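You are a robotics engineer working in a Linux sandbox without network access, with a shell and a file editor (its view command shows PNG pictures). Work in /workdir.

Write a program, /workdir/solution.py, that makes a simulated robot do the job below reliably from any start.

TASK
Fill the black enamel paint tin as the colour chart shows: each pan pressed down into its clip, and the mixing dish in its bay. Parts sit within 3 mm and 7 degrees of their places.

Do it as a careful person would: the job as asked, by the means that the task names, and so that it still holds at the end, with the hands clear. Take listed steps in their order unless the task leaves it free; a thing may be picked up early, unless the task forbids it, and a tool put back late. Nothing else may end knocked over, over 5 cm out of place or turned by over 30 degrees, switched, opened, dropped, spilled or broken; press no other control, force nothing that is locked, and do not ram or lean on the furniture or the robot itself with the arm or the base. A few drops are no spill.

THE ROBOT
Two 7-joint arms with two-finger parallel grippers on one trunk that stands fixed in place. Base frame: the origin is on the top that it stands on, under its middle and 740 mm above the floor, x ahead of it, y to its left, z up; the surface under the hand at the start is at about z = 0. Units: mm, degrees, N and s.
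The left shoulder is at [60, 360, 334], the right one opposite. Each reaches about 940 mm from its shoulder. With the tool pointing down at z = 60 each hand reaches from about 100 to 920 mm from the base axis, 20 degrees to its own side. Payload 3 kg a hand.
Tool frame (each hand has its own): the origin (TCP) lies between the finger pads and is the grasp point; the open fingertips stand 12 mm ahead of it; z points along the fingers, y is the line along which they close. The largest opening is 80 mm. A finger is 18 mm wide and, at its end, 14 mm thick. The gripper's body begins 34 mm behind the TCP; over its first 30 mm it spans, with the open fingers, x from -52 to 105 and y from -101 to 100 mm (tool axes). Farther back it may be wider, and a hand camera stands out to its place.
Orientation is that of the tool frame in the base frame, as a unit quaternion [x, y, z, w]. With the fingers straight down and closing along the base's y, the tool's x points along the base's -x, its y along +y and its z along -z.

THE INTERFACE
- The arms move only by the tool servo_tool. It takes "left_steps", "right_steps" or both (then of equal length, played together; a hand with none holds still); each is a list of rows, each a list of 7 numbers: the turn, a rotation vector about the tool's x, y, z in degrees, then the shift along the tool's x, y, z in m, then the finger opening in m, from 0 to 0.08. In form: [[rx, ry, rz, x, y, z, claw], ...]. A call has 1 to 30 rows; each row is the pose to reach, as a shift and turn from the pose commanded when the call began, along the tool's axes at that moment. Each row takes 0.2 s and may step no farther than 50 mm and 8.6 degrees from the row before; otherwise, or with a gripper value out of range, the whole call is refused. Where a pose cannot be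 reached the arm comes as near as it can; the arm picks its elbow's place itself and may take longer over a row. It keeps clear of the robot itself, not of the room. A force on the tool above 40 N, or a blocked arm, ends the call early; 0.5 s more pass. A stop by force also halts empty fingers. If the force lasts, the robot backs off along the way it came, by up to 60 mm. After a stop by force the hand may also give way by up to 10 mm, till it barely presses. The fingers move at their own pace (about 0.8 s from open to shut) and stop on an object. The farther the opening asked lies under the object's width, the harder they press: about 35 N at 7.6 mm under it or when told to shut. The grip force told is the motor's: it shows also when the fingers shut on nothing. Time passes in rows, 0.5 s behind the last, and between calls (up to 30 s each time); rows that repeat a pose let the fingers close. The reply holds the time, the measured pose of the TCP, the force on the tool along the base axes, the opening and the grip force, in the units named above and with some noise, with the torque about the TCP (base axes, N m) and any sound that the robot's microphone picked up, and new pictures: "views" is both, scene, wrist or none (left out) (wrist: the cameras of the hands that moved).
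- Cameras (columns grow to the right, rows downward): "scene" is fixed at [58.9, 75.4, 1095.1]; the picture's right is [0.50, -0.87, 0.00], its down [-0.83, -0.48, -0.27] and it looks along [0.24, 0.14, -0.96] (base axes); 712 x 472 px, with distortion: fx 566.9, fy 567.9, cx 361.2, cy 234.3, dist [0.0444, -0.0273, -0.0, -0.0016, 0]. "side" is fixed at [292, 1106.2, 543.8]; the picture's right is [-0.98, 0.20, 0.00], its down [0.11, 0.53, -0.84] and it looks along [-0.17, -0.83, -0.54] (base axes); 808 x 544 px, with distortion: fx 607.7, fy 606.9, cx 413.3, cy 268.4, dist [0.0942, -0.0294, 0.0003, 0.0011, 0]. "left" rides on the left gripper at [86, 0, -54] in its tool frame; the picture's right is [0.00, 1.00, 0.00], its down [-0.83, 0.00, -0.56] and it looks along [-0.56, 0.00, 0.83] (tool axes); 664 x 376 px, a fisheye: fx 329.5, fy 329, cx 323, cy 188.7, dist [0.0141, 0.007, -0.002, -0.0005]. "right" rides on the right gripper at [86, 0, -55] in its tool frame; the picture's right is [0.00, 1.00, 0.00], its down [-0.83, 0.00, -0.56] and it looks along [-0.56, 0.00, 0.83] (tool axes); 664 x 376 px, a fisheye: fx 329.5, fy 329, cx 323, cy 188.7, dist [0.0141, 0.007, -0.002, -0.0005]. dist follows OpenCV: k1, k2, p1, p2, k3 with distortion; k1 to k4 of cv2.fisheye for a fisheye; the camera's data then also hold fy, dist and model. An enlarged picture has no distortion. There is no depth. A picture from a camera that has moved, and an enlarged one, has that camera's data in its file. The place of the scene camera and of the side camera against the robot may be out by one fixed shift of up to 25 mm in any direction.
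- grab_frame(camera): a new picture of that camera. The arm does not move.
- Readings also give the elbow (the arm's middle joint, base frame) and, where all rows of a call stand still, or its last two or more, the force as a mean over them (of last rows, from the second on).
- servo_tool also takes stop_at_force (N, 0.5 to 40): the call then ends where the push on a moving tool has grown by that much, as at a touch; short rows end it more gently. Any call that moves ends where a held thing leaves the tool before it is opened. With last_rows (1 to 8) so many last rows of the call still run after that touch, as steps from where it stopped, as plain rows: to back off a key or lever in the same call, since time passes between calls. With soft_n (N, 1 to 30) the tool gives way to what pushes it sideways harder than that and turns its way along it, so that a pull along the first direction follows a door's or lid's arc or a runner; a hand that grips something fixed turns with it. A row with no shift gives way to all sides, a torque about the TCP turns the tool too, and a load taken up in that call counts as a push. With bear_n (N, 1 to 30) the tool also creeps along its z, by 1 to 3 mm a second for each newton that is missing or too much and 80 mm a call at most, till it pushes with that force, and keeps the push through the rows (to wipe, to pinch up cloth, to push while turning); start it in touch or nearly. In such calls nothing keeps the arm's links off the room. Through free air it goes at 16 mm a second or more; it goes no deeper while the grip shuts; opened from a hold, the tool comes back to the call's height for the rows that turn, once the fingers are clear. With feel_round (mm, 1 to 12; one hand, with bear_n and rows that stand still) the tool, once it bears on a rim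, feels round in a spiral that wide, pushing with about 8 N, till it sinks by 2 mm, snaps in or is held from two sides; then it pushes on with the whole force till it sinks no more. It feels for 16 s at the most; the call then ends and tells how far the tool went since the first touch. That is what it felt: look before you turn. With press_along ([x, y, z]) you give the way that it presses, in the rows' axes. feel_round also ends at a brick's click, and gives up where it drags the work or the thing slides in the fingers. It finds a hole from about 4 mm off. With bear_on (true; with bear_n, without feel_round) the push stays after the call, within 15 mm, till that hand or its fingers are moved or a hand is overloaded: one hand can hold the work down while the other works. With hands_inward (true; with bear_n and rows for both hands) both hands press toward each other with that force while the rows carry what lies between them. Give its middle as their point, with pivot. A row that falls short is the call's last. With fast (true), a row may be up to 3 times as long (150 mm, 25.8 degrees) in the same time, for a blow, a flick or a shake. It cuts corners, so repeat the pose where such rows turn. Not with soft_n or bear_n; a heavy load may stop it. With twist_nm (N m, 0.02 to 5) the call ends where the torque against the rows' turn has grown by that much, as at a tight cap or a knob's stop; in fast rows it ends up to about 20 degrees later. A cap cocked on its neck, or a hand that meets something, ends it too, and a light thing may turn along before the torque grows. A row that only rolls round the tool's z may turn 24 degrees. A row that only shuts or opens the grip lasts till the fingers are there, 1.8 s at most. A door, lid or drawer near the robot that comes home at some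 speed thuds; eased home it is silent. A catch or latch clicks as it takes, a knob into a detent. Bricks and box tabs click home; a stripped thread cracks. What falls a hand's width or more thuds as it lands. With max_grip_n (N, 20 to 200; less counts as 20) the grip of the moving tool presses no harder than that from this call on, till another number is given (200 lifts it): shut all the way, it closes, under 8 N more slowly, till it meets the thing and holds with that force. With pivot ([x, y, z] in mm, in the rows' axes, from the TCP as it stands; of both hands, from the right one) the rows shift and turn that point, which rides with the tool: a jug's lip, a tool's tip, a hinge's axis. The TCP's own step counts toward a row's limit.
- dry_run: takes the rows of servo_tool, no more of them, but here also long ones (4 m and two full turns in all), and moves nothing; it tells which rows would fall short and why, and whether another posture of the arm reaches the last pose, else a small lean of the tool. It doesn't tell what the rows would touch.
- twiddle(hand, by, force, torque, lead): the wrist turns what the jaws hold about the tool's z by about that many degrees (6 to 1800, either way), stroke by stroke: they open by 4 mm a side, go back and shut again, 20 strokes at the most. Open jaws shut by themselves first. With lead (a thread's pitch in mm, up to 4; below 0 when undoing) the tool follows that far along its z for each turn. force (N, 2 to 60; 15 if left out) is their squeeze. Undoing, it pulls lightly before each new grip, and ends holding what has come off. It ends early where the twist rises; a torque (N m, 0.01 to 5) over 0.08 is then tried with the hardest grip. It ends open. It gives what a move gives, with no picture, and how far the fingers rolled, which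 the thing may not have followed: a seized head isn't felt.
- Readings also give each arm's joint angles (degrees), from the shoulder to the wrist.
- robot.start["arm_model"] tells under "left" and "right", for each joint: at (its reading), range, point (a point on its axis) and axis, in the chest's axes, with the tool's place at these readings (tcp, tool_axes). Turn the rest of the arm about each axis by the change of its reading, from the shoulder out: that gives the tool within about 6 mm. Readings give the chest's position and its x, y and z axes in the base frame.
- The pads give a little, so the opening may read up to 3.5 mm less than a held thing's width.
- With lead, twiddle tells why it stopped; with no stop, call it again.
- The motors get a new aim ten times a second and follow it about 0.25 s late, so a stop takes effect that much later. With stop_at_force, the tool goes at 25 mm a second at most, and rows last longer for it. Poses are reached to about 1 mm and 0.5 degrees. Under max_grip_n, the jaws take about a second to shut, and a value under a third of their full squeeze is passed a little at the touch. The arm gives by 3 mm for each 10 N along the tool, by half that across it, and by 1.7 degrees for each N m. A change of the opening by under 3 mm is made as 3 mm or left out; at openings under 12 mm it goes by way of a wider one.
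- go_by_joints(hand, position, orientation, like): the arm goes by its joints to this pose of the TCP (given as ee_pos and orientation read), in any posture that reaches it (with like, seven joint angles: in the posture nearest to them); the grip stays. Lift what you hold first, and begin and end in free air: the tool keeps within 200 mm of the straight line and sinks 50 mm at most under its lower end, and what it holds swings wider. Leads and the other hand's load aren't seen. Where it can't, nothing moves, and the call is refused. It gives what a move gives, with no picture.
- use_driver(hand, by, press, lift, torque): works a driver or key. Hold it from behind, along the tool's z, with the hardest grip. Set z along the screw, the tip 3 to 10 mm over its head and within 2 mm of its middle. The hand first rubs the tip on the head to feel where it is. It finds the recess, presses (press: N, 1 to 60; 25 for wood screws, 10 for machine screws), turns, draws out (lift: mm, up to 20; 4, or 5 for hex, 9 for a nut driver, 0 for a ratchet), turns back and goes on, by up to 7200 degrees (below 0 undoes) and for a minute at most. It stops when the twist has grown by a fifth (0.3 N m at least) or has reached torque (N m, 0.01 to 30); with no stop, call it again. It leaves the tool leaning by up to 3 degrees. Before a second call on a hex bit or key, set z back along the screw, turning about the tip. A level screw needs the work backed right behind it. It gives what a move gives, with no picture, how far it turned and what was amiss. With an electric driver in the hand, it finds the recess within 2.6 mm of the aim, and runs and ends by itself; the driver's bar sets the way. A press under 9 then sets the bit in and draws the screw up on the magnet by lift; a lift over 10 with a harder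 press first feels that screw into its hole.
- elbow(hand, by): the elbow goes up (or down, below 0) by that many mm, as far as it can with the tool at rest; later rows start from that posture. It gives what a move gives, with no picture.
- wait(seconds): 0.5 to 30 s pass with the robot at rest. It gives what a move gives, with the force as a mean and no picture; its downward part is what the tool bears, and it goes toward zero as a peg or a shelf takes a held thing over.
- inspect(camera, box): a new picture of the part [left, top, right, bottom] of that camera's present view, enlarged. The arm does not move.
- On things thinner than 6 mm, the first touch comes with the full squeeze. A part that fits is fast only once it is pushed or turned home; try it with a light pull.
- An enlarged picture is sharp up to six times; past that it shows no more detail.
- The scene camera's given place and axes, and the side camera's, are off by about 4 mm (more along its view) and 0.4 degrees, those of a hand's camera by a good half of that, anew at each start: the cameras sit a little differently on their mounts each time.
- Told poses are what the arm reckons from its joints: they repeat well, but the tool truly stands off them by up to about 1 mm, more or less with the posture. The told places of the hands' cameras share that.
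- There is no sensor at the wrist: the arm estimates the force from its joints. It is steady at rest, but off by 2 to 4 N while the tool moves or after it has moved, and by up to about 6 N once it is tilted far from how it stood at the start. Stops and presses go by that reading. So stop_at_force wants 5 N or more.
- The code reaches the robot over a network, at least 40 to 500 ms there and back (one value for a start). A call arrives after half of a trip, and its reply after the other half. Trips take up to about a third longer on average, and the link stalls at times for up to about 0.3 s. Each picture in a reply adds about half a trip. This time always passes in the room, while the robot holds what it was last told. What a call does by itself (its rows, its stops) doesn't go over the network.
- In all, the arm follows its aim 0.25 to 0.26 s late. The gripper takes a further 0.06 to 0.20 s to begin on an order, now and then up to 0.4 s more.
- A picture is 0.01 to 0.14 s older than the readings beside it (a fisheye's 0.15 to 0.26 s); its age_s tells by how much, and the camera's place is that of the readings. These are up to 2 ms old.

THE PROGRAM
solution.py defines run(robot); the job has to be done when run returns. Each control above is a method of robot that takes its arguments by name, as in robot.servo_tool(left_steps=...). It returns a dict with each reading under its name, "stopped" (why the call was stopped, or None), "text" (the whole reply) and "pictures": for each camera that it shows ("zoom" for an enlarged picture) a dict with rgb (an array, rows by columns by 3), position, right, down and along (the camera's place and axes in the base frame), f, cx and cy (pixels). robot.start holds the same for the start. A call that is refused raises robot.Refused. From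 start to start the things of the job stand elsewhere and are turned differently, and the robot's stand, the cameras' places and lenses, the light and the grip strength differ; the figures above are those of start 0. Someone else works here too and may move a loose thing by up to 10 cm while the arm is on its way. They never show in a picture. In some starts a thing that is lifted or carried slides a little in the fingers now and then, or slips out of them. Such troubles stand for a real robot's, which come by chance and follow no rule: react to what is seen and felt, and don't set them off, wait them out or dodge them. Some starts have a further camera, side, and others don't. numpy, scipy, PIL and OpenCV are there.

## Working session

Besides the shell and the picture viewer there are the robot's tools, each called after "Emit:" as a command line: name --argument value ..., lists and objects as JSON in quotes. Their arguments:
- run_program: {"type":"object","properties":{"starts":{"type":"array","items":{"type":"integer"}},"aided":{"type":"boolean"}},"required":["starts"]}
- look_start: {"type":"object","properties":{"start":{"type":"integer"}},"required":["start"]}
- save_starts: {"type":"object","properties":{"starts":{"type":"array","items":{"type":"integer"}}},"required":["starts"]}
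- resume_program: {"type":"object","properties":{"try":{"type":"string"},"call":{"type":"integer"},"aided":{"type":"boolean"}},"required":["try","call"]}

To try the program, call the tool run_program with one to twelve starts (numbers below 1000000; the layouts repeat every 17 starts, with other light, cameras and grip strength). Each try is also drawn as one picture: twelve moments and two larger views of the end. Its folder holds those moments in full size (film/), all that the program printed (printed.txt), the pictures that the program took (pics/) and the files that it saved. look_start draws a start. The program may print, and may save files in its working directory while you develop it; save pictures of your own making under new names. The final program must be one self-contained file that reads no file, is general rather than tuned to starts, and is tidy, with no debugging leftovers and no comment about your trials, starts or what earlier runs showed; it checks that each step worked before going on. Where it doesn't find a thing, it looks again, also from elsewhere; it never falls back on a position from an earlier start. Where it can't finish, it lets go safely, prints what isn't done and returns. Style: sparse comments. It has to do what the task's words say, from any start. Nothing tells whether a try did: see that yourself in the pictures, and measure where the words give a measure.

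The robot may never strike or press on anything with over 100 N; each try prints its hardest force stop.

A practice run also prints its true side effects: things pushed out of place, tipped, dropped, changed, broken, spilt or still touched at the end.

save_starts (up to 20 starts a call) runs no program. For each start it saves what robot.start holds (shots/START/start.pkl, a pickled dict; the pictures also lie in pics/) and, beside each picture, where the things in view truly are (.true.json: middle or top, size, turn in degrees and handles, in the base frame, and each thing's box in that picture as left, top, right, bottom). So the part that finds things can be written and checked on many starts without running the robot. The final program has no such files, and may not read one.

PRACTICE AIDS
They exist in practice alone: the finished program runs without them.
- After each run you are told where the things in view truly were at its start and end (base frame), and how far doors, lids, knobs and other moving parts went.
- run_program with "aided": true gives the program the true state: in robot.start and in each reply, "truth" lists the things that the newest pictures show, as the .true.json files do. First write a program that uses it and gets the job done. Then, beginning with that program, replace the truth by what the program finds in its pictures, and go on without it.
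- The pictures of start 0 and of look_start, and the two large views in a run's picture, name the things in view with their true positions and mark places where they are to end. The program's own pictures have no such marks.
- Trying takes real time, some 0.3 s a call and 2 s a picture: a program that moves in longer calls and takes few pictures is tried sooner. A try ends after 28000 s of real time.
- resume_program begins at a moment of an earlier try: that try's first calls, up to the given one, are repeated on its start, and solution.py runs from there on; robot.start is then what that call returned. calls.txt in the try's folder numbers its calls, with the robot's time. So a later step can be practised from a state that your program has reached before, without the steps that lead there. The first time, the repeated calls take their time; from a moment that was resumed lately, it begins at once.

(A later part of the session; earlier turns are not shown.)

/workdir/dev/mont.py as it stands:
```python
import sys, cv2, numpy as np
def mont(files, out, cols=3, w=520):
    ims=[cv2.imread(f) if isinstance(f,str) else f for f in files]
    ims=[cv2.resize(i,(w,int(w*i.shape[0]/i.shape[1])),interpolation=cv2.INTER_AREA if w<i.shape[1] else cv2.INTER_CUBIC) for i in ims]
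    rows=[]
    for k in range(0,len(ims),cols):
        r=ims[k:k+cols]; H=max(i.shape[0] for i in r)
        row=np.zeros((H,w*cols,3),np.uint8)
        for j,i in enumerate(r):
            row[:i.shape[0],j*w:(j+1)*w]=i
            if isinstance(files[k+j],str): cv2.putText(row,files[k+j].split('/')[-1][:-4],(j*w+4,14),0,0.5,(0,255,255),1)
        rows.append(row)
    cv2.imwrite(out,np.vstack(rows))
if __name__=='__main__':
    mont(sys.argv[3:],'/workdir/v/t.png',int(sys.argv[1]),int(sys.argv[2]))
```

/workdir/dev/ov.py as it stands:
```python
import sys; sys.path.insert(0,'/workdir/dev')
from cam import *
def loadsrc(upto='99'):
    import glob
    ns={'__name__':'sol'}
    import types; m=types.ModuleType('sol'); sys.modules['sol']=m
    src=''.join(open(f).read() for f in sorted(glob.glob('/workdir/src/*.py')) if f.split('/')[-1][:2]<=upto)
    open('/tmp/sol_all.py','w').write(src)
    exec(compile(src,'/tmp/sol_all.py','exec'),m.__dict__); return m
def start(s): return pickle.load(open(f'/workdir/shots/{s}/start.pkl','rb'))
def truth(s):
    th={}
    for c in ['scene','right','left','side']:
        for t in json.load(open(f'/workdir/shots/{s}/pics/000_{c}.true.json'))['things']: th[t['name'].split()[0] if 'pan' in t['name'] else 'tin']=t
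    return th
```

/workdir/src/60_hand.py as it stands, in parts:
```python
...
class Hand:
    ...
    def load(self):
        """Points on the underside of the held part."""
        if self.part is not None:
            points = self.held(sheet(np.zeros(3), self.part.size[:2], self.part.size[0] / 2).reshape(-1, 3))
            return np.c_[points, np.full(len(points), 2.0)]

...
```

```bash
cd /workdir && cat src/35_shape.py src/40_things.py
```

```text
# ---------------------------------------------------------------- finding shapes by their edges

@dataclass(eq=False)
class Pose:
    centre: np.ndarray
    R: np.ndarray

    def __call__(self, points):
        return self.centre + np.asarray(points, float) @ self.R.T

    def local(self, points):
        return (points - self.centre) @ self.R

    def __matmul__(self, other):
        return Pose(self(other.centre), self.R @ other.R)

    def inverse(self):
        return Pose(self.local(np.zeros(3)), self.R.T)

    def moved(self, shift=0.0, spin=0.0):
        return Pose(self.centre + shift, self.R @ turn('z', spin))

    def solid(self, size, centre=(0, 0, 0), **options):
        """A box that stands on a point of this frame."""
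        return Solid(self(np.add(centre, size[2] / 2 * UP)), size, self.R, **options)


def outline(centre, size, sign=0, facing=0, sides='xy', trim=0.0):
    """Edges of a level rectangle. Sign 1 is brighter inside; facing 1 shows only from outside, -1 from inside."""
    edges = []
    for axis, side in product(map('xy'.index, sides), (-1, 1)):
        across, along = side * np.eye(3)[axis], np.eye(3)[1 - axis]
        edges.append((centre + across * size[axis] / 2, along * (size[1 - axis] - 2 * trim), across, sign, facing))
    return edges


class Shape:
    def __init__(self, edges, piece=15.0):
        pieces = [(middle + span * ((k + 0.5) / count - 0.5), span / count, *rest) for middle, span, *rest in edges
                  for count in [int(np.ceil(norm(span) / piece))] for k in range(count)]
        self.middle, self.span, self.across, self.sign, self.facing = map(np.array, zip(*pieces))

    def search(self, view, centre, size, pitch, yaws, least, tolerance=1.0):
        """Level poses where the picture's edges run like the shape's, with their scores."""
        ground = sheet(centre, (size, size), pitch)
        sharp = max(pitch * view.focal[0] / norm(view.origin - centre) / 2.5, 0.3)
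        image = view.sample(ground, cv2.GaussianBlur(view.rgb.astype(np.float32), (0, 0), sharp))
        slope = (cv2.Scharr(image, -1, 1, 0) + 1j * cv2.Scharr(image, -1, 0, 1)) / (32 * view.level)
        tensor = (slope ** 2).mean(2) * view.sees(ground)
        tensor = ndimage.gaussian_filter(tensor / (np.abs(tensor) + 0.025 ** 2), tolerance / pitch)
        side = fft.next_fast_len(len(ground) + int(norm(self.middle[:, :2]).max() / pitch) + 2)
        spectrum = fft.fft2(tensor.astype(np.complex64), (side, side))
        top = self.facing == 0
        points = (self.middle[top] + np.linspace(-0.45, 0.45, 10)[:, None, None] * self.span[top]) @ [1, 1j, 0]
        weight = np.tile((self.across[top] @ [1, 1j, 0]) ** 2 * norm(self.span[top]), (10, 1))
        best, angle = np.zeros(tensor.shape), np.zeros(tensor.shape)
        for yaw in yaws:
            spin = np.exp(1j * np.radians(yaw))
            at = points * spin / pitch
            kernel = np.zeros((side, side), np.complex64)
            np.add.at(kernel, (np.round(at.imag).astype(int), np.round(at.real).astype(int)), weight * spin ** 2)
            score = fft.ifft2(spectrum * fft.fft2(kernel).conj()).real[:len(best), :len(best)] / np.abs(weight).sum()
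            angle[score > best] = yaw
            best = np.maximum(best, score)
        peaks = np.argwhere((best > least) & (best == ndimage.maximum_filter(best, int(12 / pitch) + 1)))
        found = [(best[i, j], Pose(ground[i, j] * [1, 1, 0], turn('z', angle[i, j]))) for i, j in peaks]
        return sorted(found, key=lambda peak: -peak[0])

    def responses(self, view, pose, offsets, covers):
        """How strong each visible piece's edge is at offsets across it."""
        middle, span, across = pose(self.middle), self.span @ pose.R.T, self.across @ pose.R.T
        sight = middle - view.origin
        normal = np.cross(span, sight)
        gain = (normal * across).sum(1)
        seen = view.sees(middle + span / 2) & view.sees(middle - span / 2) & (np.abs(gain) > 0.2 * norm(normal))
        seen &= self.facing * (sight * across).sum(1) <= -0.1 * norm(sight) * np.abs(self.facing)
        for solid, share in product(covers, (-0.4, 0.4)):
            seen &= ~solid.blocks(view.origin, middle + share * span)
        if not seen.any():
            return None
        grid = (middle[seen, None, None] + np.linspace(-0.47, 0.47, 16)[:, None, None] * span[seen, None, None]
                + offsets[:, None] * across[seen, None, None])
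        profile = view.sample(grid.reshape(-1, len(offsets), 3)).reshape(*grid.shape).mean(1)
        step = offsets[1] - offsets[0]
        blur = max(0.8 * np.median(norm(sight[seen])) / view.focal[0], 0.12, 0.6 * step)
        slope = ndimage.gaussian_filter1d(profile, blur / step, 1, order=1) * blur / step / view.level
        sign = self.sign[seen, None]
        strength = np.sqrt((slope ** 2).mean(2)) * (sign * slope.mean(2) <= 0)
        return strength / (strength + 0.04), middle[seen], normal[seen] / gain[seen, None], seen

    def fit(self, views, pose, shifts, turns, covers=(), finest=0.2):
        """Moves the pose within the given shifts (vectors) and turns (rotation vectors) to where the edges are."""
        twists = np.array([[*shift, 0, 0, 0] for shift in shifts] + [[0, 0, 0, *np.radians(t)] for t in turns], float)
        steps = np.array(list(product(np.linspace(-1, 1, 9 if len(twists) < 5 else 5), repeat=len(twists))))
        while True:
            spread = norm(twists[:, :3]).max()
            offsets = np.linspace(-1, 1, 97) * (2.5 * spread + 1)
            found = [r for view in views if (r := self.responses(view, pose, offsets, covers))]
            if not found:
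                return pose, np.zeros(1)
            strength, middle, normal, _ = map(np.concatenate, zip(*found))
            strength = ndimage.maximum_filter1d(strength, 1 + 2 * int(spread / 6 / (offsets[1] - offsets[0])), 1)
            moved = steps @ twists @ np.c_[normal, np.cross(middle - pose.centre, normal)].T
            at = np.clip((moved - offsets[0]) / (offsets[1] - offsets[0]), 0, len(offsets) - 1.001)
            rows, index = np.arange(len(middle)), at.astype(int)
            met = strength[rows, index] * (index + 1 - at) + strength[rows, index + 1] * (at - index)
            best = np.argmax(met.mean(1) - 0.003 * (steps ** 2).sum(1) * min(spread, 1))
            twist = steps[best] @ twists
            pose = Pose(pose.centre + twist[:3], Rotation.from_rotvec(twist[3:]).as_matrix() @ pose.R)
            if spread <= finest:
                return pose, met[best]
            twists = twists * 0.4

    def settle(self, views, pose, shift, yaw, height=0.0, covers=(), finest=0.2):
        """Fits a level pose; its height may change along the first view's line of sight."""
        sight = views[0].origin - pose.centre
        shifts = [pose.R[:, 0] * shift, pose.R[:, 1] * shift] + [sight * height / sight[2]] * (height > 0)
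        return self.fit(views, pose, shifts, [UP * yaw], covers, finest)


# ---------------------------------------------------------------- the things of the job

PAN_SIZE, DISH_SIZE = np.array([19.0, 30.0, 12.0]), np.array([40.0, 100.0, 16.0])
PLATE, TRAY = 8.0, 6.0

# The tin's x runs toward the dish, its y toward the hinge. Places 0 to 7 are the hinge row, 16 is the bay.
PITCH, ROW, BAY = 22.4, 25.05, 16
PLACES = np.array([[-29.57 + PITCH * (k - 3.5), v, PLATE] for v in (ROW, -ROW) for k in range(8)] + [[98.1, 0, 6.3]])
DIVIDERS = np.array([[-29.57 + PITCH * (k - 4), v, 12.1] for v in (ROW, -ROW) for k in range(9)])
GUIDES = [([98.1 + u, v, 11.9], (2.75, 14)) for u in (-22.3, 22.3) for v in (-40, 40)]
RAILS = [([98.1, v, 11.9], (48, 2.75)) for v in (-52.1, 52.1)]
TIN = Shape(outline([0, 0, 20.8], (260, 120.7), 1, trim=9) + outline([-29.57, 0, PLATE], (187.3, 98.9), trim=2)
            + [edge for place in DIVIDERS for edge in outline(place, (1.3, 21), sides='x')]
            + [edge for place in PLACES[:BAY] for edge in outline(place + 6 * UP, (9, 34.2), sides='y')]
            + [edge for place, size in GUIDES for edge in outline(place, size, 1, sides='x')]
            + [edge for place, size in RAILS for edge in outline(place, size, 1, sides='y')], 22)

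PAN_OUTLINE = Shape(outline([0, 0, 12], (18.1, 29.1), trim=1.5), 30)
PAN = Shape(outline([0, 0, 12], (18.8, 29.7), 1, trim=1) + outline([0, 0, 12], (17, 27.9), -1, trim=1), 10)
DISH = Shape(outline([0, 0, 16], (39, 97.8), 1, trim=3)
             + [edge for v in (-31.4, 0, 31.4) for edge in outline([0, v, 16], (31.8, 27.8), trim=6)], 20)

# The chart is a leaning A3 card; its x runs along its foot, its y up its face.
CHART_LEAN = turn('z', -90) @ turn('x', 59.5)
SWATCHES = np.array([[-175.3 + 41 * k, v, 0] for v in (195.5, 97) for k in range(8)])
CHART = Shape([edge for place in SWATCHES for edge in outline(place, (35.5, 69.5), -1, trim=3)]
              + outline([0, 148.5, 0], (420, 297), 1, trim=10), 70)
CHART_ENDS = Shape(outline([0, 148.5, 0], (420, 297), 1, sides='x', trim=10)
                   + outline([0, 136.5, 0], (400, 209), -1, sides='x', trim=14)
                   + outline([0, 136.5, 0], (396, 209), 1, sides='x', trim=14), 50)
CHART_ROW = Shape([edge for a in SWATCHES[:8, 0] for edge in outline([0, -a, 0], (16, 35.5), sides='y')])


def patch(view, pose, centre, size, pitch=1.0):
    """The colours seen on a rectangle of a thing."""
    points = sheet(pose(centre), size, pitch, pose.R)
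    return view.sample(points)[view.sees(points)].astype(float)


def find_chart(view):
    """The chart's pose, the colours of its sixteen places relative to its paper, and how well it fits."""
    def fitted(pose, shifts):
        for shift in shifts:
            pose, met = CHART.settle([view], pose, shift, shift / 6, shift / 2, finest=1)
        return met.sum() / len(CHART.sign), pose

    def ends(pose):
        return CHART_ENDS.settle([view], pose, 3, 0.5, finest=1)[1].sum() / len(CHART_ENDS.sign)

    row = CHART_LEAN @ [0, SWATCHES[0, 1], 0]
    middle = view.origin * [0, 1, 0] + [600, 0, row[2] + 5]
    found = [fitted(Pose(pose(5 * UP - row * [1, 0, 0]), pose.R @ CHART_LEAN), (20, 6))
             for _, pose in CHART_ROW.search(view, middle, 900, 2.5, range(-45, 46, 2), 0.25, 2.5)[:8]]
    score, pose = max(found, key=lambda fit: fit[0], default=(0, None))
    if score < 0.35:
        return None
    # The swatches repeat, so the card's ends must tell which column is which.
    columns = [fitted(Pose(pose([41 * k, 0, 0]), pose.R), (8,)) for k in range(-3, 4)]
    score, pose = max(columns, key=lambda fit: ends(fit[1]))
    if score < 0.42 or ends(pose) < 0.3 or not view.sees(pose(SWATCHES)).all():
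        return None
    paper = [np.percentile(patch(view, pose, [a, 153, 0], (41, 20), 2), 80, axis=0) for a in SWATCHES[:, 0]]
    paint = [np.median(patch(view, pose, place, (18, 40), 2), 0) for place in SWATCHES]
    return pose, np.array(paint) / paper, score


def find_tin(views, covers=()):
    """The tin's pose and how well it fits, from whole pictures."""
    best = (0, None)
    for view in views:
        below = view.origin * [1, 1, 0] + 14 * UP
        for _, pose in TIN.search(view, below, 620, 2.5, range(0, 360, 3), 0.2, 2.0)[:2]:
            for spin in (0, 180):
                fitted, met = TIN.settle([view], Pose(pose.centre, pose.R @ turn('z', spin)), 8, 3, 3, covers, 1)
                best = max(best, (met.sum() / len(TIN.sign), fitted), key=lambda found: found[0])
    return best


@dataclass(eq=False)
class Part:
    """A pan, or the dish if it has no colour."""
    pose: Pose
    colour: np.ndarray = None
    on_tray: bool = False
    blur: float = 0.0

    @property
    def size(self):
        return DISH_SIZE if self.colour is None else PAN_SIZE

    @property
    def shape(self):
        return DISH if self.colour is None else PAN

    def span(self, spin):
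        """The width between the fingers; along its length the dish is held by its two cross walls."""
        if spin % 90:
            return norm(self.size[:2])
        return self.size[0] if spin % 180 else 35 if self.colour is None else self.size[1]


def blur_at(view, pose):
    sight = view.origin - pose.centre
    return norm(sight) ** 3 / sight[2] ** 2


def rings_of(view, pose):
    """The colours along a pan's four sides, from inside its rim to well outside, and the white of the rim."""
    sides = PAN_OUTLINE.middle[:, None] + np.linspace(-0.5, 0.5, 16)[:, None] * PAN_OUTLINE.span[:, None]
    rings = [pose(sides + PAN_OUTLINE.across[:, None] * offset) for offset in (-2.5, -0.3, 0, 0.3, 2.5, 9)]
    rings = np.array([np.median(view.sample(ring), 1) for ring in rings], float)
    white = np.sort(rings[1:4].max(0), 0)[1:].mean(0) + 1
    return rings / white, white


def paint_of(view, pose):
    """A pan's colour relative to its white rim."""
    return np.median(patch(view, pose, 12 * UP, (13, 24)), 0) / rings_of(view, pose)[1]


def read_pan(view, pose):
    """The pan with its colour, if a pan lies there paint up."""
    inside = patch(view, pose, 12 * UP, (13, 24))
    if len(inside) < 250 or view.sees(pose(PAN.middle)).mean() < 0.85:
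        return None
    rings, white = rings_of(view, pose)
    paint, rim, ground = paint_of(view, pose), rings[1:4].max(0).min(1), np.median(rings[5].mean(1))
    even = (inside / white).std(0).mean() < 0.06 and np.abs(rings[0] - paint).mean(1).max() < 0.08
    coloured = (rim - rings[0].min(1)).min() > 0.2
    pale = (rim - rings[4].min(1)).min() > 0.15 and ground < 0.8 and paint.min() > 0.6
    return Part(pose, paint, ground < 0.4, blur_at(view, pose)) if even and (coloured or pale) else None


def find_pans(view, centre, size):
    found = []
    for _, pose in PAN_OUTLINE.search(view, centre * [1, 1, 0] + 15 * UP, size, 0.9, range(0, 180, 6), 0.42)[:40]:
        pose, _ = PAN.settle([view], Pose(pose.centre + 3 * UP, pose.R), 2.5, 6, finest=0.4)
        if seen := read_pan(view, pose):
            pose.centre = view.slide(pose(12 * UP), 12 + TRAY * seen.on_tray) - 12 * UP
            found.append(seen)
    return found


def find_dish(view, centre, size):
    """The dish, if the picture shows all of it."""
    best, found = 0.67, []
    for _, pose in DISH.search(view, centre * [1, 1, 0] + 20 * UP, size, 1.5, range(0, 180, 3), 0.35, 1.5)[:4]:
        pose, met = DISH.settle([view], Pose(pose.centre + 4 * UP, pose.R), 3, 3, 5, finest=0.4)
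        body, ground = (np.concatenate([patch(view, pose, [side * u, 0, 16], (1, 90)) for side in (-1, 1)])
                        for u in (18, 29))
        score = np.sort(met)[:-6].mean() if len(met) == len(DISH.sign) else 0
        if score > best and np.median(body) > 0.7 * view.level:
            on_tray = len(ground) > 0 and np.median(ground) < 0.4 * np.median(body)
            pose.centre = view.slide(pose(16 * UP), 16 + TRAY * on_tray) - 16 * UP
            best, found = score, [Part(pose, None, on_tray, blur_at(view, pose))]
    return found


def colour_gaps(paints, swatches):
    """How unlike each paint is to each swatch of the chart; brightness counts less than hue."""
    gap = np.array(paints)[:, None] - (0.075 + 0.75 * swatches)
    return norm(gap - 0.55 * gap.mean(2, keepdims=True))


def skin(view, pose, size):
    """The slopes of brightness over a block's top and its wall toward +x, as a unit vector."""
    run = np.arange(0.5 - size[2], size[0] - 0.3, 0.2)
    path = np.c_[size[0] / 2 - run.clip(0), 0 * run, size[2] + run.clip(max=0)]
    points = pose(path[:, None] + np.arange(-size[1] / 2, size[1] / 2, 0.2)[:, None] * [0, 1, 0])
    light = cv2.GaussianBlur(np.log(view.sample(points).sum(2) + 30.0), (0, 0), 1.5)
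    slopes = np.tanh(np.array(np.gradient(light)) / 0.02).ravel()
    return slopes / (norm(slopes) + 1e-9)


def pads(opening):
    """The borders of the black finger pads in the tool's frame."""
    edges = [((9, 9.12, 2.5), (0, 0, 11), (0, 1, 0)), ((0, 7.32, -5.3), (14, 0, 0), (0, 1, 0)),
             ((6.5, 4.5, 12.57), (0, 6, 0), (0, 0, 1)), ((-9, 4.5, -4.12), (0, 6, 0), (0, 0, -1))]
    return Shape([(np.add(middle, [0, opening / 2, 0]) * side, np.array(span), across * side, -1, 0)
                  for middle, span, across in edges for side in np.array([[1, 1, 1], [1, -1, 1]])], 6)
```

```bash
cd /workdir && cat dev/kv.py && cat > /tmp/m1.py <<'E'
import sys, pickle, cv2, numpy as np
items=[(1,44),(1,68),(4,40),(4,48),(4,59),(4,63),(5,44),(5,54),(5,58),(6,47),(7,44),(9,44)]
ims=[]
for s,k in items:
    d=pickle.load(open(f'/workdir/runs/022_start{s}/k{k:03d}.pkl','rb'))
    im=cv2.imdecode(d['pic']['rgb'],1); im=cv2.resize(im,(480,480))
    cv2.putText(im,f'{s}:{k}',(5,20),0,0.7,(0,0,255),2); ims.append(im)
cv2.imwrite('/workdir/v/t.png',np.vstack([np.hstack(ims[i:i+4]) for i in range(0,12,4)]))
E
python3 /tmp/m1.py
```

```text
import sys; sys.path.insert(0,'/workdir/dev')
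from ov import *
from mont import mont
import glob
def kload(S,f):
    d=pickle.load(open(f,'rb')); p=d['pic']; p['rgb']=cv2.imdecode(p['rgb'],1)[...,::-1].copy()
    v=S.View(p); v.hidden=np.unpackbits(d['hidden'])[:v.hidden.size].reshape(v.hidden.shape); v.d=d; v.f=f
    v.origin,v.axes=d['origin'],d['vaxes']
    return v
def kall(S,run): return [kload(S,f) for f in sorted(glob.glob(f'/workdir/runs/{run}/k*.pkl'))]
def show(v):
    im=v.rgb.copy(); c,_=cv2.findContours(v.hidden,cv2.RETR_LIST,cv2.CHAIN_APPROX_NONE); cv2.drawContours(im,c,-1,(255,0,255),1)
    cv2.putText(im,v.f.split('/')[-1][:-4]+v.d['hand'][0],(4,24),0,.8,(255,255,0),2)
    return im[...,::-1]
if __name__=='__main__':
    S=loadsrc('30'); run=sys.argv[1]; cols=int(sys.argv[2]); w=int(sys.argv[3])
    ks=eval(sys.argv[4])
    mont([show(kload(S,f'/workdir/runs/{run}/k{k:03d}.pkl')) for k in ks],'/workdir/v/t.png',cols,w)
import copy
def tool(v):
    v=copy.copy(v); A=v.d['axes']; v.origin=A.T@(v.d['origin']-v.d['place']); v.axes=A.T@v.d['vaxes']; v.hidden=v.hidden*0; return v
def calib(S,vs,verbose=False):
    for h in ('left','right'):
        ws=[tool(v) for v in vs if v.d['hand']==h and v.fisheye is not None]; sh=S.pads(ws[0].d['width']); I=S.Pose(np.zeros(3),np.eye(3))
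        def f(ws):
            p,_=sh.fit(ws,I,6*np.eye(3),[],finest=1); return sh.fit(ws,p,2*np.eye(3),[],finest=.1)
        p,m=f(ws[:8])
        if verbose: print(h,(-p.centre).round(2),m.mean().round(2),np.std([f([w])[0].centre for w in ws],0).round(2))
        for v in vs:
            if v.d['hand']==h: v.origin=v.d['origin']-v.d['axes']@p.centre
```

View /workdir/v/t.png

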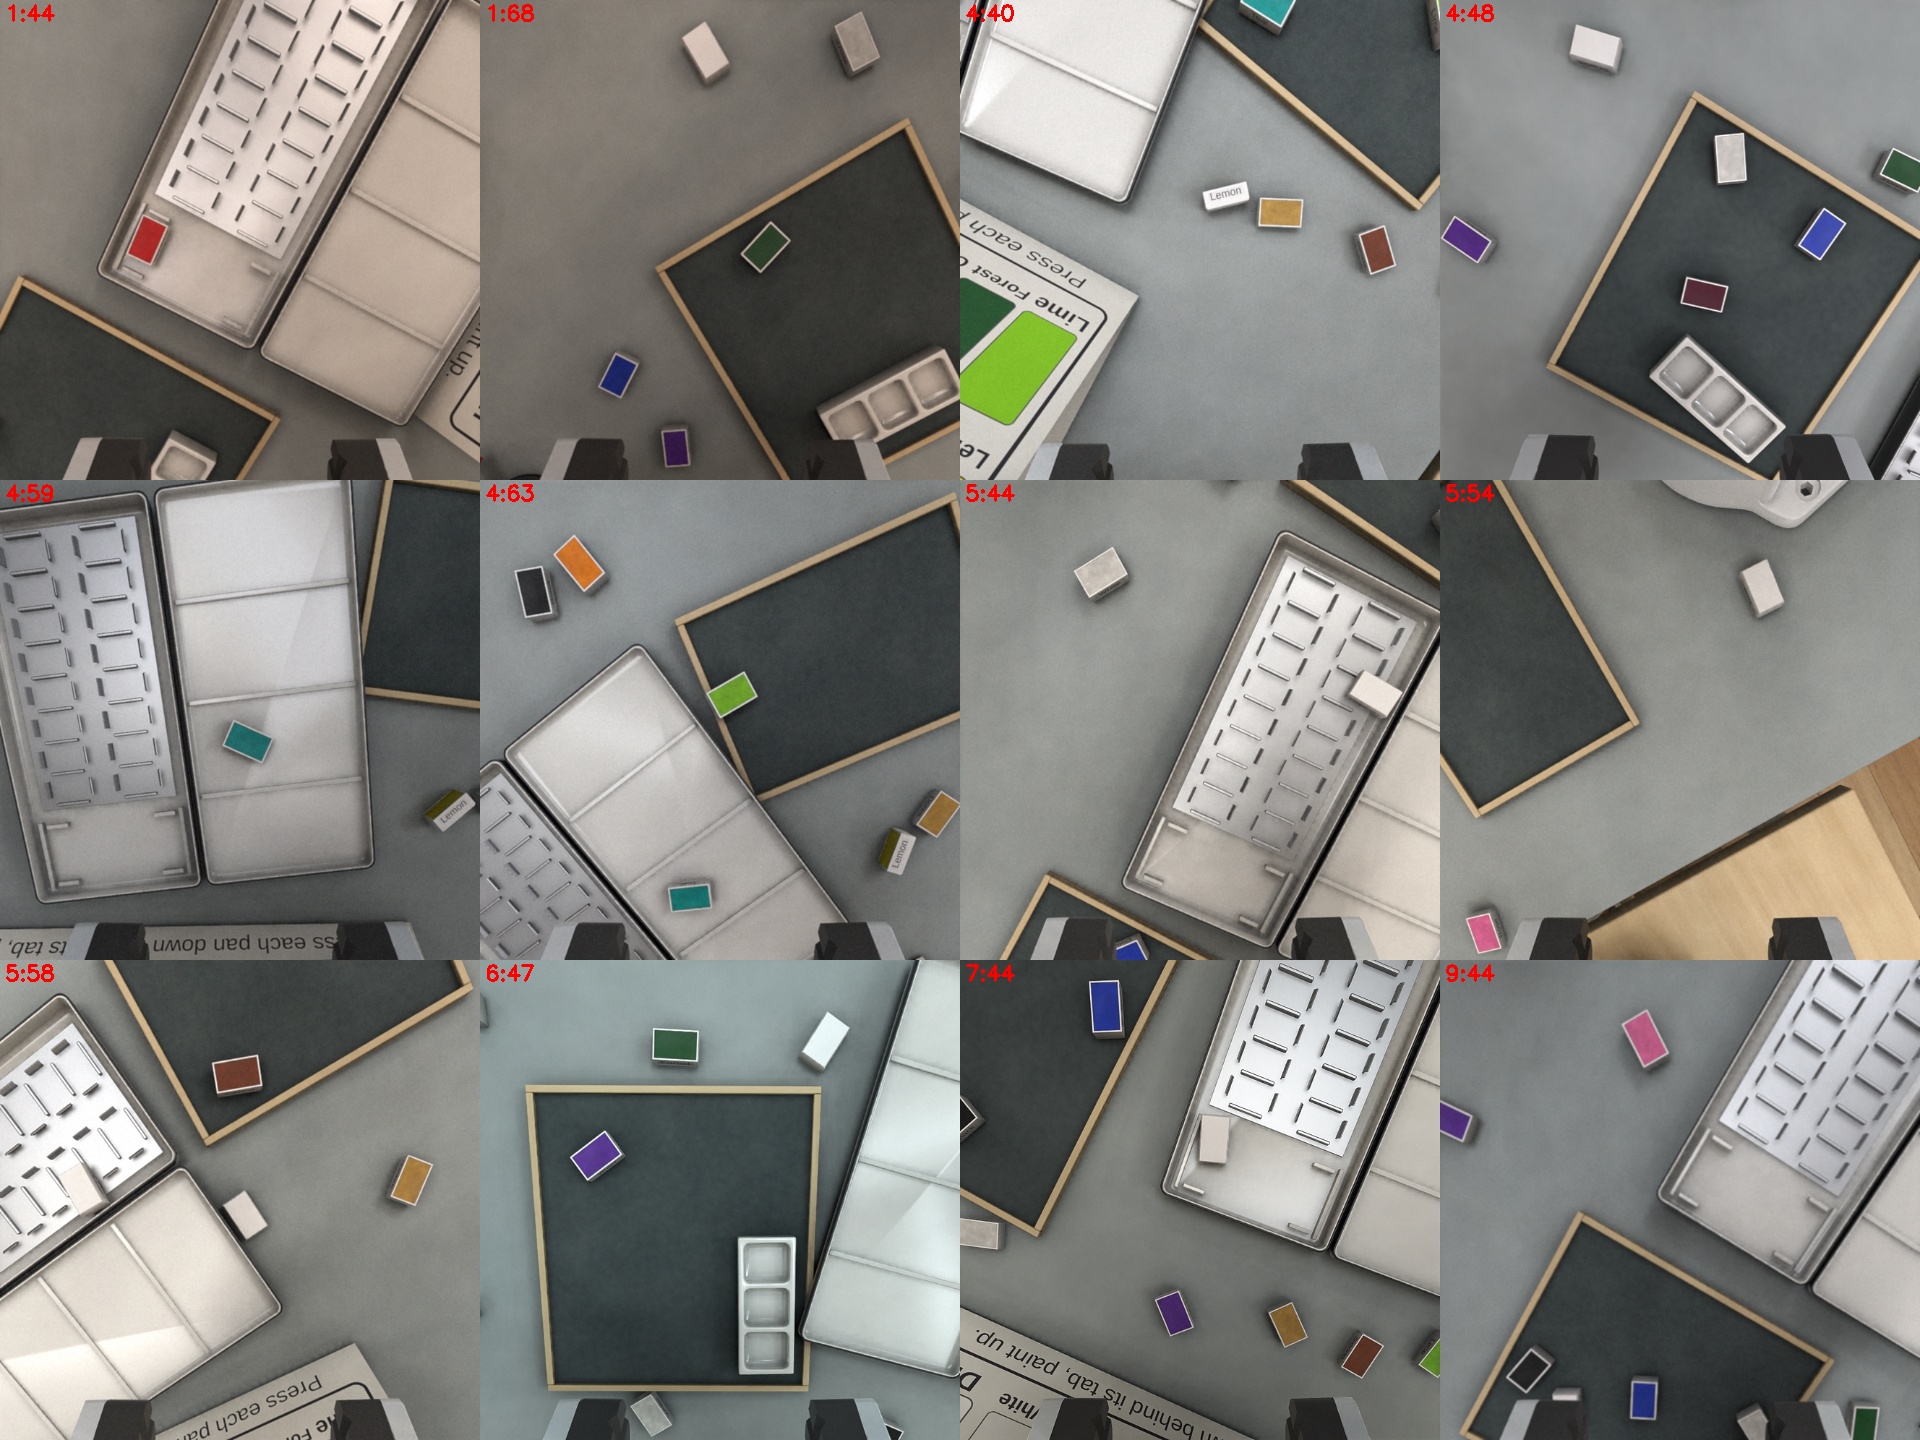

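```bash
cd /workdir && cat src/60_hand.py src/80_plan.py
```

```text
# ---------------------------------------------------------------- driving a hand

LENS = np.array([86.0, 0.0, -54.0])
PARK = np.array([0, -35, 0, 105, 0, 110, -45.0])


class Trouble(Exception):
    """A step did not work; the job looks again and goes on."""


class Hand:
    def __init__(self, robot, room, name):
        self.robot, self.room, self.name, self.arm = robot, room, name, room.arms[name]
        self.note(robot.start)
        self.aim, self.asked = self.tool, 80.0
        self.part = self.held = self.span = self.taken = None
        self.camera = robot.start['pictures'].get(name) or robot.grab_frame(camera=name)['pictures'][name]
        view = View(self.camera)
        self.mount = self.tool.inverse() @ Pose(view.origin, view.axes)
        self.lens_shift = np.zeros(3)

    def note(self, reply):
        self.tool = Pose(np.array(reply[self.name + '_ee_pos'], float),
                         Rotation.from_quat(reply[self.name + '_orientation']).as_matrix())
        self.width = reply[self.name + '_gripper_width']
        self.joints = self.room.joints[self.name] = np.array(reply[self.name + '_joint angles'], float)
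        log('   ', round(reply['time'], 1), self.name[0], self.tool.centre.round(2), 'w', self.width, 'q', *np.int32(self.joints), 'F', reply[self.name + '_ft_force'], reply['stopped'] or '', reply.get('sound') or '')
        return reply['stopped']

    def rows(self, goal, step):
        change = self.aim.inverse() @ goal
        twist = Rotation.from_matrix(change.R).as_rotvec(degrees=True)
        count = int(np.clip(np.ceil(max(norm(change.centre) / step, norm(twist) / 5)), 1, 27))
        return [np.r_[twist * k / count, change.centre * k / count / 1000, self.asked / 1000].tolist()
                for k in range(1, count + 1)]

    def reaches(self, goal):
        """Whether the hand can go to just above a pose, and down to it."""
        rows = self.rows(goal.moved(12 * UP), 10) + self.rows(goal, 10)[-1:]
        text = self.robot.dry_run(**{self.name + '_steps': rows})['text']
        if 'fall short' in text: log('dry', text[-200:])
        return 'fall short' not in text

    def glide(self, goal, step=10.0, hold=0, **options):
        """A straight move; gives the reason where it was stopped."""
        rows = self.rows(goal, step)
        reply = self.robot.servo_tool(**{self.name + '_steps': rows + rows[-1:] * hold}, **options)
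        if stopped := self.note(reply):
            way = goal.centre - self.aim.centre
            goal = goal.moved(way * ((self.tool.centre - goal.centre) @ way) / max(way @ way, 1e-6))
        if 'out of reach' in reply['text']: log('SHORT', (self.tool.centre - goal.centre).round(1))
        self.aim = self.tool if 'out of reach' in reply['text'] or 'now the measured' in (stopped or '') else goal
        return stopped

    def move(self, goal, step=10.0, **options):
        if stopped := self.glide(goal, step, **options):
            raise Trouble(f'the {self.name} hand was stopped: {stopped}')

    def back_off(self, goal, step=10.0):
        if self.glide(goal, step):
            self.move(goal, step / 2)

    def grip(self, opening):
        if abs(opening - self.asked) > 0.1 or abs(opening - self.width) > 1.5:
            self.asked = opening
            self.glide(self.aim)

    def holds(self):
        return self.width > self.asked + 3

    def load(self):
        """Points on the underside of the held part."""
        if self.part is not None:
            points = self.held(sheet(np.zeros(3), self.part.size[:2], self.part.size[0] / 2).reshape(-1, 3))
            return np.c_[points, np.full(len(points), 2.0)]

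    def travel(self, goal):
        """Goes to a posture by a clear way; tells whether it got there."""
        path = self.room.route(self.arm, self.joints, np.array(goal, float), self.width, self.load())
        if path is None: log('no route', self.name, self.joints.round(), np.round(goal))
        for stop in path or ():
            hops = int(np.abs((stop - self.joints) * [1, 1, 1, 1, 0.7, 0.7, 0.3]).max() / 55) + 1
            if not all(self.hop(q) for q in np.linspace(self.joints, stop, hops + 1)[1:]):
                self.room.refused.append((self.name, goal))
                return False
        return path is not None

    def hop(self, q, splits=2):
        goal = Pose(*(values[0] for values in self.arm.tool(q)))
        try:
            reply = self.robot.go_by_joints(hand=self.name, position=goal.centre.tolist(), like=q.tolist(),
                                            orientation=Rotation.from_matrix(goal.R).as_quat().tolist())
        except self.robot.Refused as refusal:
            log('refused', self.name, q.round(), 'from', self.joints.round(), splits)
            return splits > 0 and self.hop((self.joints + q) / 2, splits - 1) and self.hop(q, splits - 1)
        stopped = self.note(reply)
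        self.aim = self.tool if stopped else goal
        if stopped:
            raise Trouble(f'the {self.name} arm was stopped: {stopped}')
        return True

    def park(self):
        return np.abs(self.joints - PARK).max() < 8 or self.travel(PARK)

    def box_round(self, points):
        """The part of the camera's view that shows the points."""
        whole, lens = View(self.camera), self.tool @ self.mount
        whole.origin, whole.axes = lens.centre + self.tool.R @ self.lens_shift, lens.R
        at = whole.pixels(points).reshape(-1, 2)
        low = np.clip(at.min(0), 0, whole.size - 40)
        return [int(side) for side in np.r_[low, np.clip(at.max(0), low + 40, whole.size)]]

    def picture(self, box=None):
        """A picture of the hand's camera, enlarged to the box if there is one."""
        if box is None:
            picture = self.robot.grab_frame(camera=self.name)['pictures'][self.name]
        else:
            picture = self.robot.inspect(camera=self.name, box=box)['pictures']['zoom']
        view = View(picture, self.tool.R @ self.lens_shift)
        view.tool = self.tool
        finger = np.array([[x, y + self.width / 2, z] for x in (-5, 0, 5) for z in range(8, -36, -4)
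                           for y in np.array([5, 8, 12]) + np.clip(-0.7 * (z + 5), 0, 12)], float)
        finger = self.tool(np.concatenate([finger, finger * [1, -1, 1]]))
        view.hide(np.concatenate([np.c_[finger, np.full(len(finger), 6)], self.room.robot_balls()]))
        keep(self, view, picture)
        return view

    def close_up(self, centre, size, R):
        return self.picture(self.box_round(sheet(centre, size, min(size) / 8, R)))

    def take(self, part, held, span):
        """Notes a part as held, and how it looks between the fingers."""
        self.part, self.held, self.span = part, held, span
        pose = self.tool @ held
        box = self.box_round(sheet(pose(6 * UP), part.size[:2] + 25, 5, pose.R))
        self.taken = (self.tool, pose, box, self.picture(box))

    def sight_held(self):
        """Notes how far a pan has slid down since it was taken, and tells how like its old self it looks."""
        tool, pose, box, before = self.taken
        now = copy(before)
        now.rgb = self.picture(box).rgb
        quarter = max(range(4), key=lambda k: pose.moved(spin=90 * k).R[:, 0] @ tool.R[:, 0])
        facing, between = pose.moved(spin=90 * quarter), (PAN_SIZE[quarter % 2], self.span - 1.5, PAN_SIZE[2])
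        sags = np.r_[0, np.arange(-3, 6, 0.25)]
        likeness = np.array([skin(now, facing.moved(-sag * UP), between) for sag in sags]) @ skin(before, facing, between)
        best = likeness.argmax() if likeness.max() > likeness[0] + 0.08 else 0
        log('held', sags[likeness.argmax()], likeness.max().round(2), likeness[0].round(2), 'SLID' * int(abs(sags[best]) > 0.6))
        self.held = tool.inverse() @ pose.moved(-sags[best] * UP)
        return likeness[best]

    def calibrate(self, views):
        """Finds where the camera truly sits from the finger pads in its pictures, and corrects them."""
        own = []
        for view in views:
            if view.fisheye is not None:
                own.append(copy(view))
                own[-1].origin, own[-1].axes = view.tool.local(view.origin), view.tool.R.T @ view.axes
                own[-1].hidden = 0 * view.hidden
        pose = Pose(np.zeros(3), np.eye(3))
        for spread, finest in ((6, 1), (2, 0.1)):
            pose, _ = pads(self.width).fit(own, pose, spread * np.eye(3), [], finest=finest)
        self.lens_shift -= pose.centre
        log('lens', self.name, self.lens_shift.round(2))
        for view in views:
            view.origin = view.origin - view.tool.R @ pose.centre

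    def face(self, spot, distances=(380, 440, 500), slants=(0, 12, 24, 36), yaws=range(0, 360, 30)):
        """Brings the camera to where it shows a spot; tells whether it got there."""
        options = list(product(distances, slants, yaws))
        distance, slant, _ = np.array(options, float).T
        axes = np.array([pointing_down(yaw, 24 - tilt) for _, tilt, yaw in options])
        sight = np.array([turn('z', yaw) @ turn('y', -tilt) @ -UP for _, tilt, yaw in options]) * distance[:, None]
        q, index = self.arm.postures(spot - sight - axes @ LENS, axes)
        cost = self.arm.strain(q) + (slant / 3 + distance / 30)[index] + np.abs(q - self.joints).max(1) / 30
        tries = 0
        for k in np.argsort(cost):
            line = spot - sight[index[k]] * np.linspace(0.07, 0.92, 20)[None, :, None]
            if (not self.room.was_refused(self.arm, q[k]) and not self.room.shadowed(self.arm, q[[k]], line)[0]
                    and (np.ravel(self.room.clearance(self.arm, q[[k]], self.width, self.load())) > [10, -15]).all()):
                if self.travel(q[k]):
                    return True
                if (tries := tries + 1) == 4:
                    break
        return False


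# ---------------------------------------------------------------- choosing grasps

DEPTH, SHALLOW = 5.2, 3.0
# A part held by its sides has to be let go this far above its place, as the fingers then meet the tin's rim.
DROP = 4.5
PAD = sheet(np.array([0, 0, 2.7]), (18, 19), 0.5, turn('x', 90)).reshape(-1, 3)
LENGTHWISE, ACROSS, ANY_WAY = (0, 180), (90, 270), (0, 90, 180, 270)
ASKEW = tuple(spin + skew for spin in LENGTHWISE for skew in (-15, 15, 45, 60, 75, 105, 120, 135))
EASY, LEANING = (0, 10), (0, 10, -10, 20, -20, 30, 40, 45, 50)


@dataclass(frozen=True)
class Grasp:
    """Spin 0 and 180 close along the part's length; the shift is toward the hand's back."""
    spin: float
    lean: float
    shift: float = 0.0
    depth: float = DEPTH

    def tool(self, part, pose):
        yaw = yaw_of(pose.R) + self.spin
        R = pointing_down(yaw, self.lean)
        top = pose.centre + part.size[2] * UP + turn('z', yaw)[:, 0] * self.shift
        return Pose(top - self.depth * UP - tip(PAD @ R.T, self.depth), R)

    def opening(self, part):
        return part.span(self.spin) + 4

    def cost(self):
        skew = wrap(self.spin, 90)
        return (self.lean / 12) ** 2 + np.sqrt(3 * abs(self.shift)) + (6 + (skew / 15) ** 2 if skew else 0)


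@dataclass(frozen=True)
class Touch:
    """The shut fingertips on a part's top, or the lower finger alone of the rolled and wide open hand."""
    spin: float
    lean: float
    roll: float = 0.0
    shift: float = 0.0

    def tool(self, part, pose):
        yaw = yaw_of(pose.R) + self.spin
        R = pointing_down(yaw, self.lean, self.roll)
        top = pose.centre + part.size[2] * UP + turn('z', yaw)[:, 0] * self.shift
        return Pose(top - tip((PAD + [0, 55 * np.sign(self.roll), 0]) @ R.T, 0.3), R)

    def opening(self, part):
        return 80 if self.roll else 0

    def cost(self):
        return (self.lean / 12) ** 2 + 6 * bool(self.roll) + abs(self.shift) / 2


def tip(points, depth):
    """The middle of the lowest points, at the height of the very lowest."""
    low = points[:, 2].min()
    return np.r_[points[points[:, 2] <= low + depth, :2].mean(0), low]


def grasps(spins, leans, shifts=(0,), depth=DEPTH):
    return [Grasp(*option, depth) for option in product(spins, leans, shifts)]


def touches(spins, leans, rolls=(0,), shifts=(0,)):
    return [Touch(*option) for option in product(spins, leans, rolls, shifts)]


def arc(pose, heading, bend, count):
    """Poses 15 mm apart, from a pose on along a heading in its own frame."""
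    poses = [pose]
    for _ in range(count):
        poses.append(poses[-1].moved(poses[-1].R @ turn('z', heading + bend / 2)[:, 0] * 15, bend))
    return poses


def hover(tool):
    return tool.moved(12 * UP - 30 * tool.R[:, 2])


@dataclass
class Reach:
    cost: float
    choice: object
    posture: np.ndarray


def by_cost(reaches):
    return sorted(reaches, key=lambda reach: reach.cost)


class Planner:
    def __init__(self, bench):
        self.bench, self.room = bench, bench.room
        self.failures = []

    def follow(self, hand, tools, q, opening, ignore):
        """Follows the poses from the given postures; gives the new ones and their two clearances."""
        near, ok = hand.arm.solve(np.array([t.centre for t in tools]), np.array([t.R for t in tools]), q, 25, 0.3)
        gap, spare = self.room.clearance(hand.arm, near, opening, ignore=ignore, other=PARK)
        return near, np.where(ok & (np.abs(near - q).max(1) < 35), gap, -1), spare

    def reaches(self, hand, tools, opening, ignore):
        """The postures from which the hand can come down to each pose, best first."""
        room, hovers = self.room, [hover(tool) for tool in tools]
        fit = np.flatnonzero((room.hand_gaps(tools, opening, ignore) > 0) & (room.hand_gaps(hovers, opening, ignore) > 0))
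        if not len(fit):
            return []
        q, index = hand.arm.postures([tools[k].centre for k in fit], [tools[k].R for k in fit])
        index, gap, strain = fit[index], np.full(len(q), 30.0), hand.arm.strain(q)
        for poses in (tools, [tool.moved(12 * UP) for tool in tools], hovers):
            q, index, gap, strain = (values[gap > 0] for values in (q, index, gap, strain))
            if not len(q):
                return []
            q, here, spare = self.follow(hand, [poses[k] for k in index], q, opening, ignore)
            gap = np.minimum(gap, here)
        failed = [sum(name == hand.name and norm(tools[k].centre - old.centre) < 10
                      and norm((tools[k].R - old.R).ravel()) < 0.4 for name, old in self.failures) for k in index]
        cost = (np.maximum(strain, hand.arm.strain(q)) + 14 * np.exp(-gap / 2) + np.abs(q - hand.joints).max(1) / 60
                - spare.clip(max=0) / 2 + 15 * np.array(failed) ** 2)
        return by_cost(Reach(cost[k], index[k], q[k]) for k in np.flatnonzero(gap > 0)
                       if not room.was_refused(hand.arm, q[k]))

    def picks(self, hand, part, options, pose=None):
        """The same for grasps of a part, where it lies or in another pose."""
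        found = []
        for opening in {grasp.opening(part) for grasp in options}:
            alike = [grasp for grasp in options if grasp.opening(part) == opening]
            tools = [grasp.tool(part, pose or part.pose) for grasp in alike]
            found += [Reach(reach.cost + alike[reach.choice].cost(), alike[reach.choice], reach.posture)
                      for reach in self.reaches(hand, tools, opening, (part,))]
        return by_cost(found)

    def direct(self, hand, part, index, leans, shifts=(0,), pose=None):
        """Picks after which the same grasp can put the part in its place: by its ends, if there is room for that."""
        place, options = self.bench.place(index), grasps(LENGTHWISE, leans, shifts)
        tools = [grasp.tool(part, place) for grasp in grasps(LENGTHWISE, LEANING)]
        if self.room.hand_gaps(tools, part.span(0) + 5, ('tin',)).max() < 1.5:
            place, options = place.moved(DROP * UP), grasps(ACROSS, leans, shifts, SHALLOW)
        picks = self.picks(hand, part, options, pose)
        if not picks:
            return []
        ends = self.reaches(hand, [grasp.tool(part, place) for grasp in options], options[0].opening(part) + 1, ('tin',))
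        costs = {(options[end.choice].lean, options[end.choice].shift): end.cost for end in ends[::-1]}
        return by_cost(Reach(pick.cost + costs[key], pick.choice, pick.posture) for pick in picks
                       if (key := (pick.choice.lean, pick.choice.shift)) in costs)

    def free(self, part, centres):
        """How far each place on the bench is from everything but the part itself."""
        points = centres * [1, 1, 0] + 6 * UP
        gaps = [solid.distance(points) for key, solids in self.room.solids.items() if key is not part for solid in solids]
        return np.min(gaps + [self.bench.clutter.distance(points)], 0)

    def landings(self, part, near):
        """Open places amid the work to put a part down, the nearest first."""
        spots = sheet(np.array([300, 150, 0.0]), (360, 800), 20).reshape(-1, 3)
        spots = spots[self.bench.is_inside(spots) & (self.free(part, spots) > part.size[1] / 2 + 22)]
        while len(spots):
            spot = spots[np.argmin(norm(spots - near) - 2 * self.free(part, spots).clip(max=70))]
            spots = spots[norm(spots - spot) > 70]
            yield spot

    def staged(self, hand, part, index, grasp, limit):
        """A pose to put the part down in with this grasp, from which it can go straight to its place."""
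        for spot in islice(self.landings(part, (part.pose.centre + self.bench.place(index).centre) / 2), 12):
            poses = [Pose(spot, turn('z', yaw)) for yaw in range(0, 360, 45)]
            reaches = self.reaches(hand, [grasp.tool(part, pose) for pose in poses], grasp.opening(part) + 1, (part,))
            good = list(dict.fromkeys(reach.choice for reach in reaches if reach.cost < limit))
            for choice, taker in product(good[:3], self.bench.hands.values()):
                picks = self.direct(taker, part, index, LEANING, pose=poses[choice])
                if picks and picks[0].cost < limit + 5:
                    return poses[choice]
        return None

    def pulls(self, part):
        """Ways over the bench to where the part can be grasped, the shortest first."""
        edge = sheet(np.zeros(3), part.size[:2], part.size[0] / 4).reshape(-1, 3)
        least = min(self.free(part, part.pose(edge)).min() - 0.5, 3)
        for count in (1, 2, 3, 5, 7, 9):
            found = []
            for heading, bend in product(range(0, 360, 30), (0, -4, 4) if count > 3 else (0,)):
                way = arc(part.pose, heading, bend, count)
                swept = np.array([pose(edge) for pose in way])
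                if self.free(part, swept).min() > least and self.bench.is_inside(way[-1].centre, 25):
                    costs = [picks[0].cost for hand in self.bench.hands.values()
                             if (picks := self.picks(hand, part, grasps(ANY_WAY, LEANING), way[-1]))]
                    found.append(Reach(min(costs, default=np.inf), way, None))
            yield from (pull.choice for pull in by_cost(found)[:4] if pull.cost < 20)

    def any_picks(self, hand, part):
        """Every way to take a part up, also askew or off its middle."""
        leans = (*LEANING, 55)
        if part.colour is None:
            return self.picks(hand, part, grasps(LENGTHWISE, leans) + grasps(ACROSS, leans, range(-36, 37, 12)))
        return self.picks(hand, part, grasps(ANY_WAY, leans, (0, -4, 4)) + grasps(ASKEW, (0, 20, 40, 50, 55), (0, 4)))

    def slide(self, hands, part, limit):
        """A hand, its ways to press on a pan's top, and the poses to draw the pan through."""
        options = (touches(range(0, 360, 15), (0, 20, -20, 40))
                   + touches(range(0, 360, 10), (30, 40), (-12, 12), (0, 3.5)))
        presses = {hand: [pick for pick in self.picks(hand, part, options) if pick.cost < limit][:30] for hand in hands}
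        for way, hand in ((way, hand) for way in self.pulls(part) for hand in hands) if any(presses.values()) else ():
            if found := [pick for pick in presses[hand] if self.can_draw(hand, part, pick, way)]:
                return hand, found, way
        return None

    def can_draw(self, hand, part, pick, way):
        stops, q = [pick.choice.tool(part, pose) for pose in way], pick.posture[None]
        for stop in stops + [hover(stops[-1])]:
            q, gap, _ = self.follow(hand, [stop], q, pick.choice.opening(part), (part,))
            if gap[0] <= 0:
                return False
        return True
```

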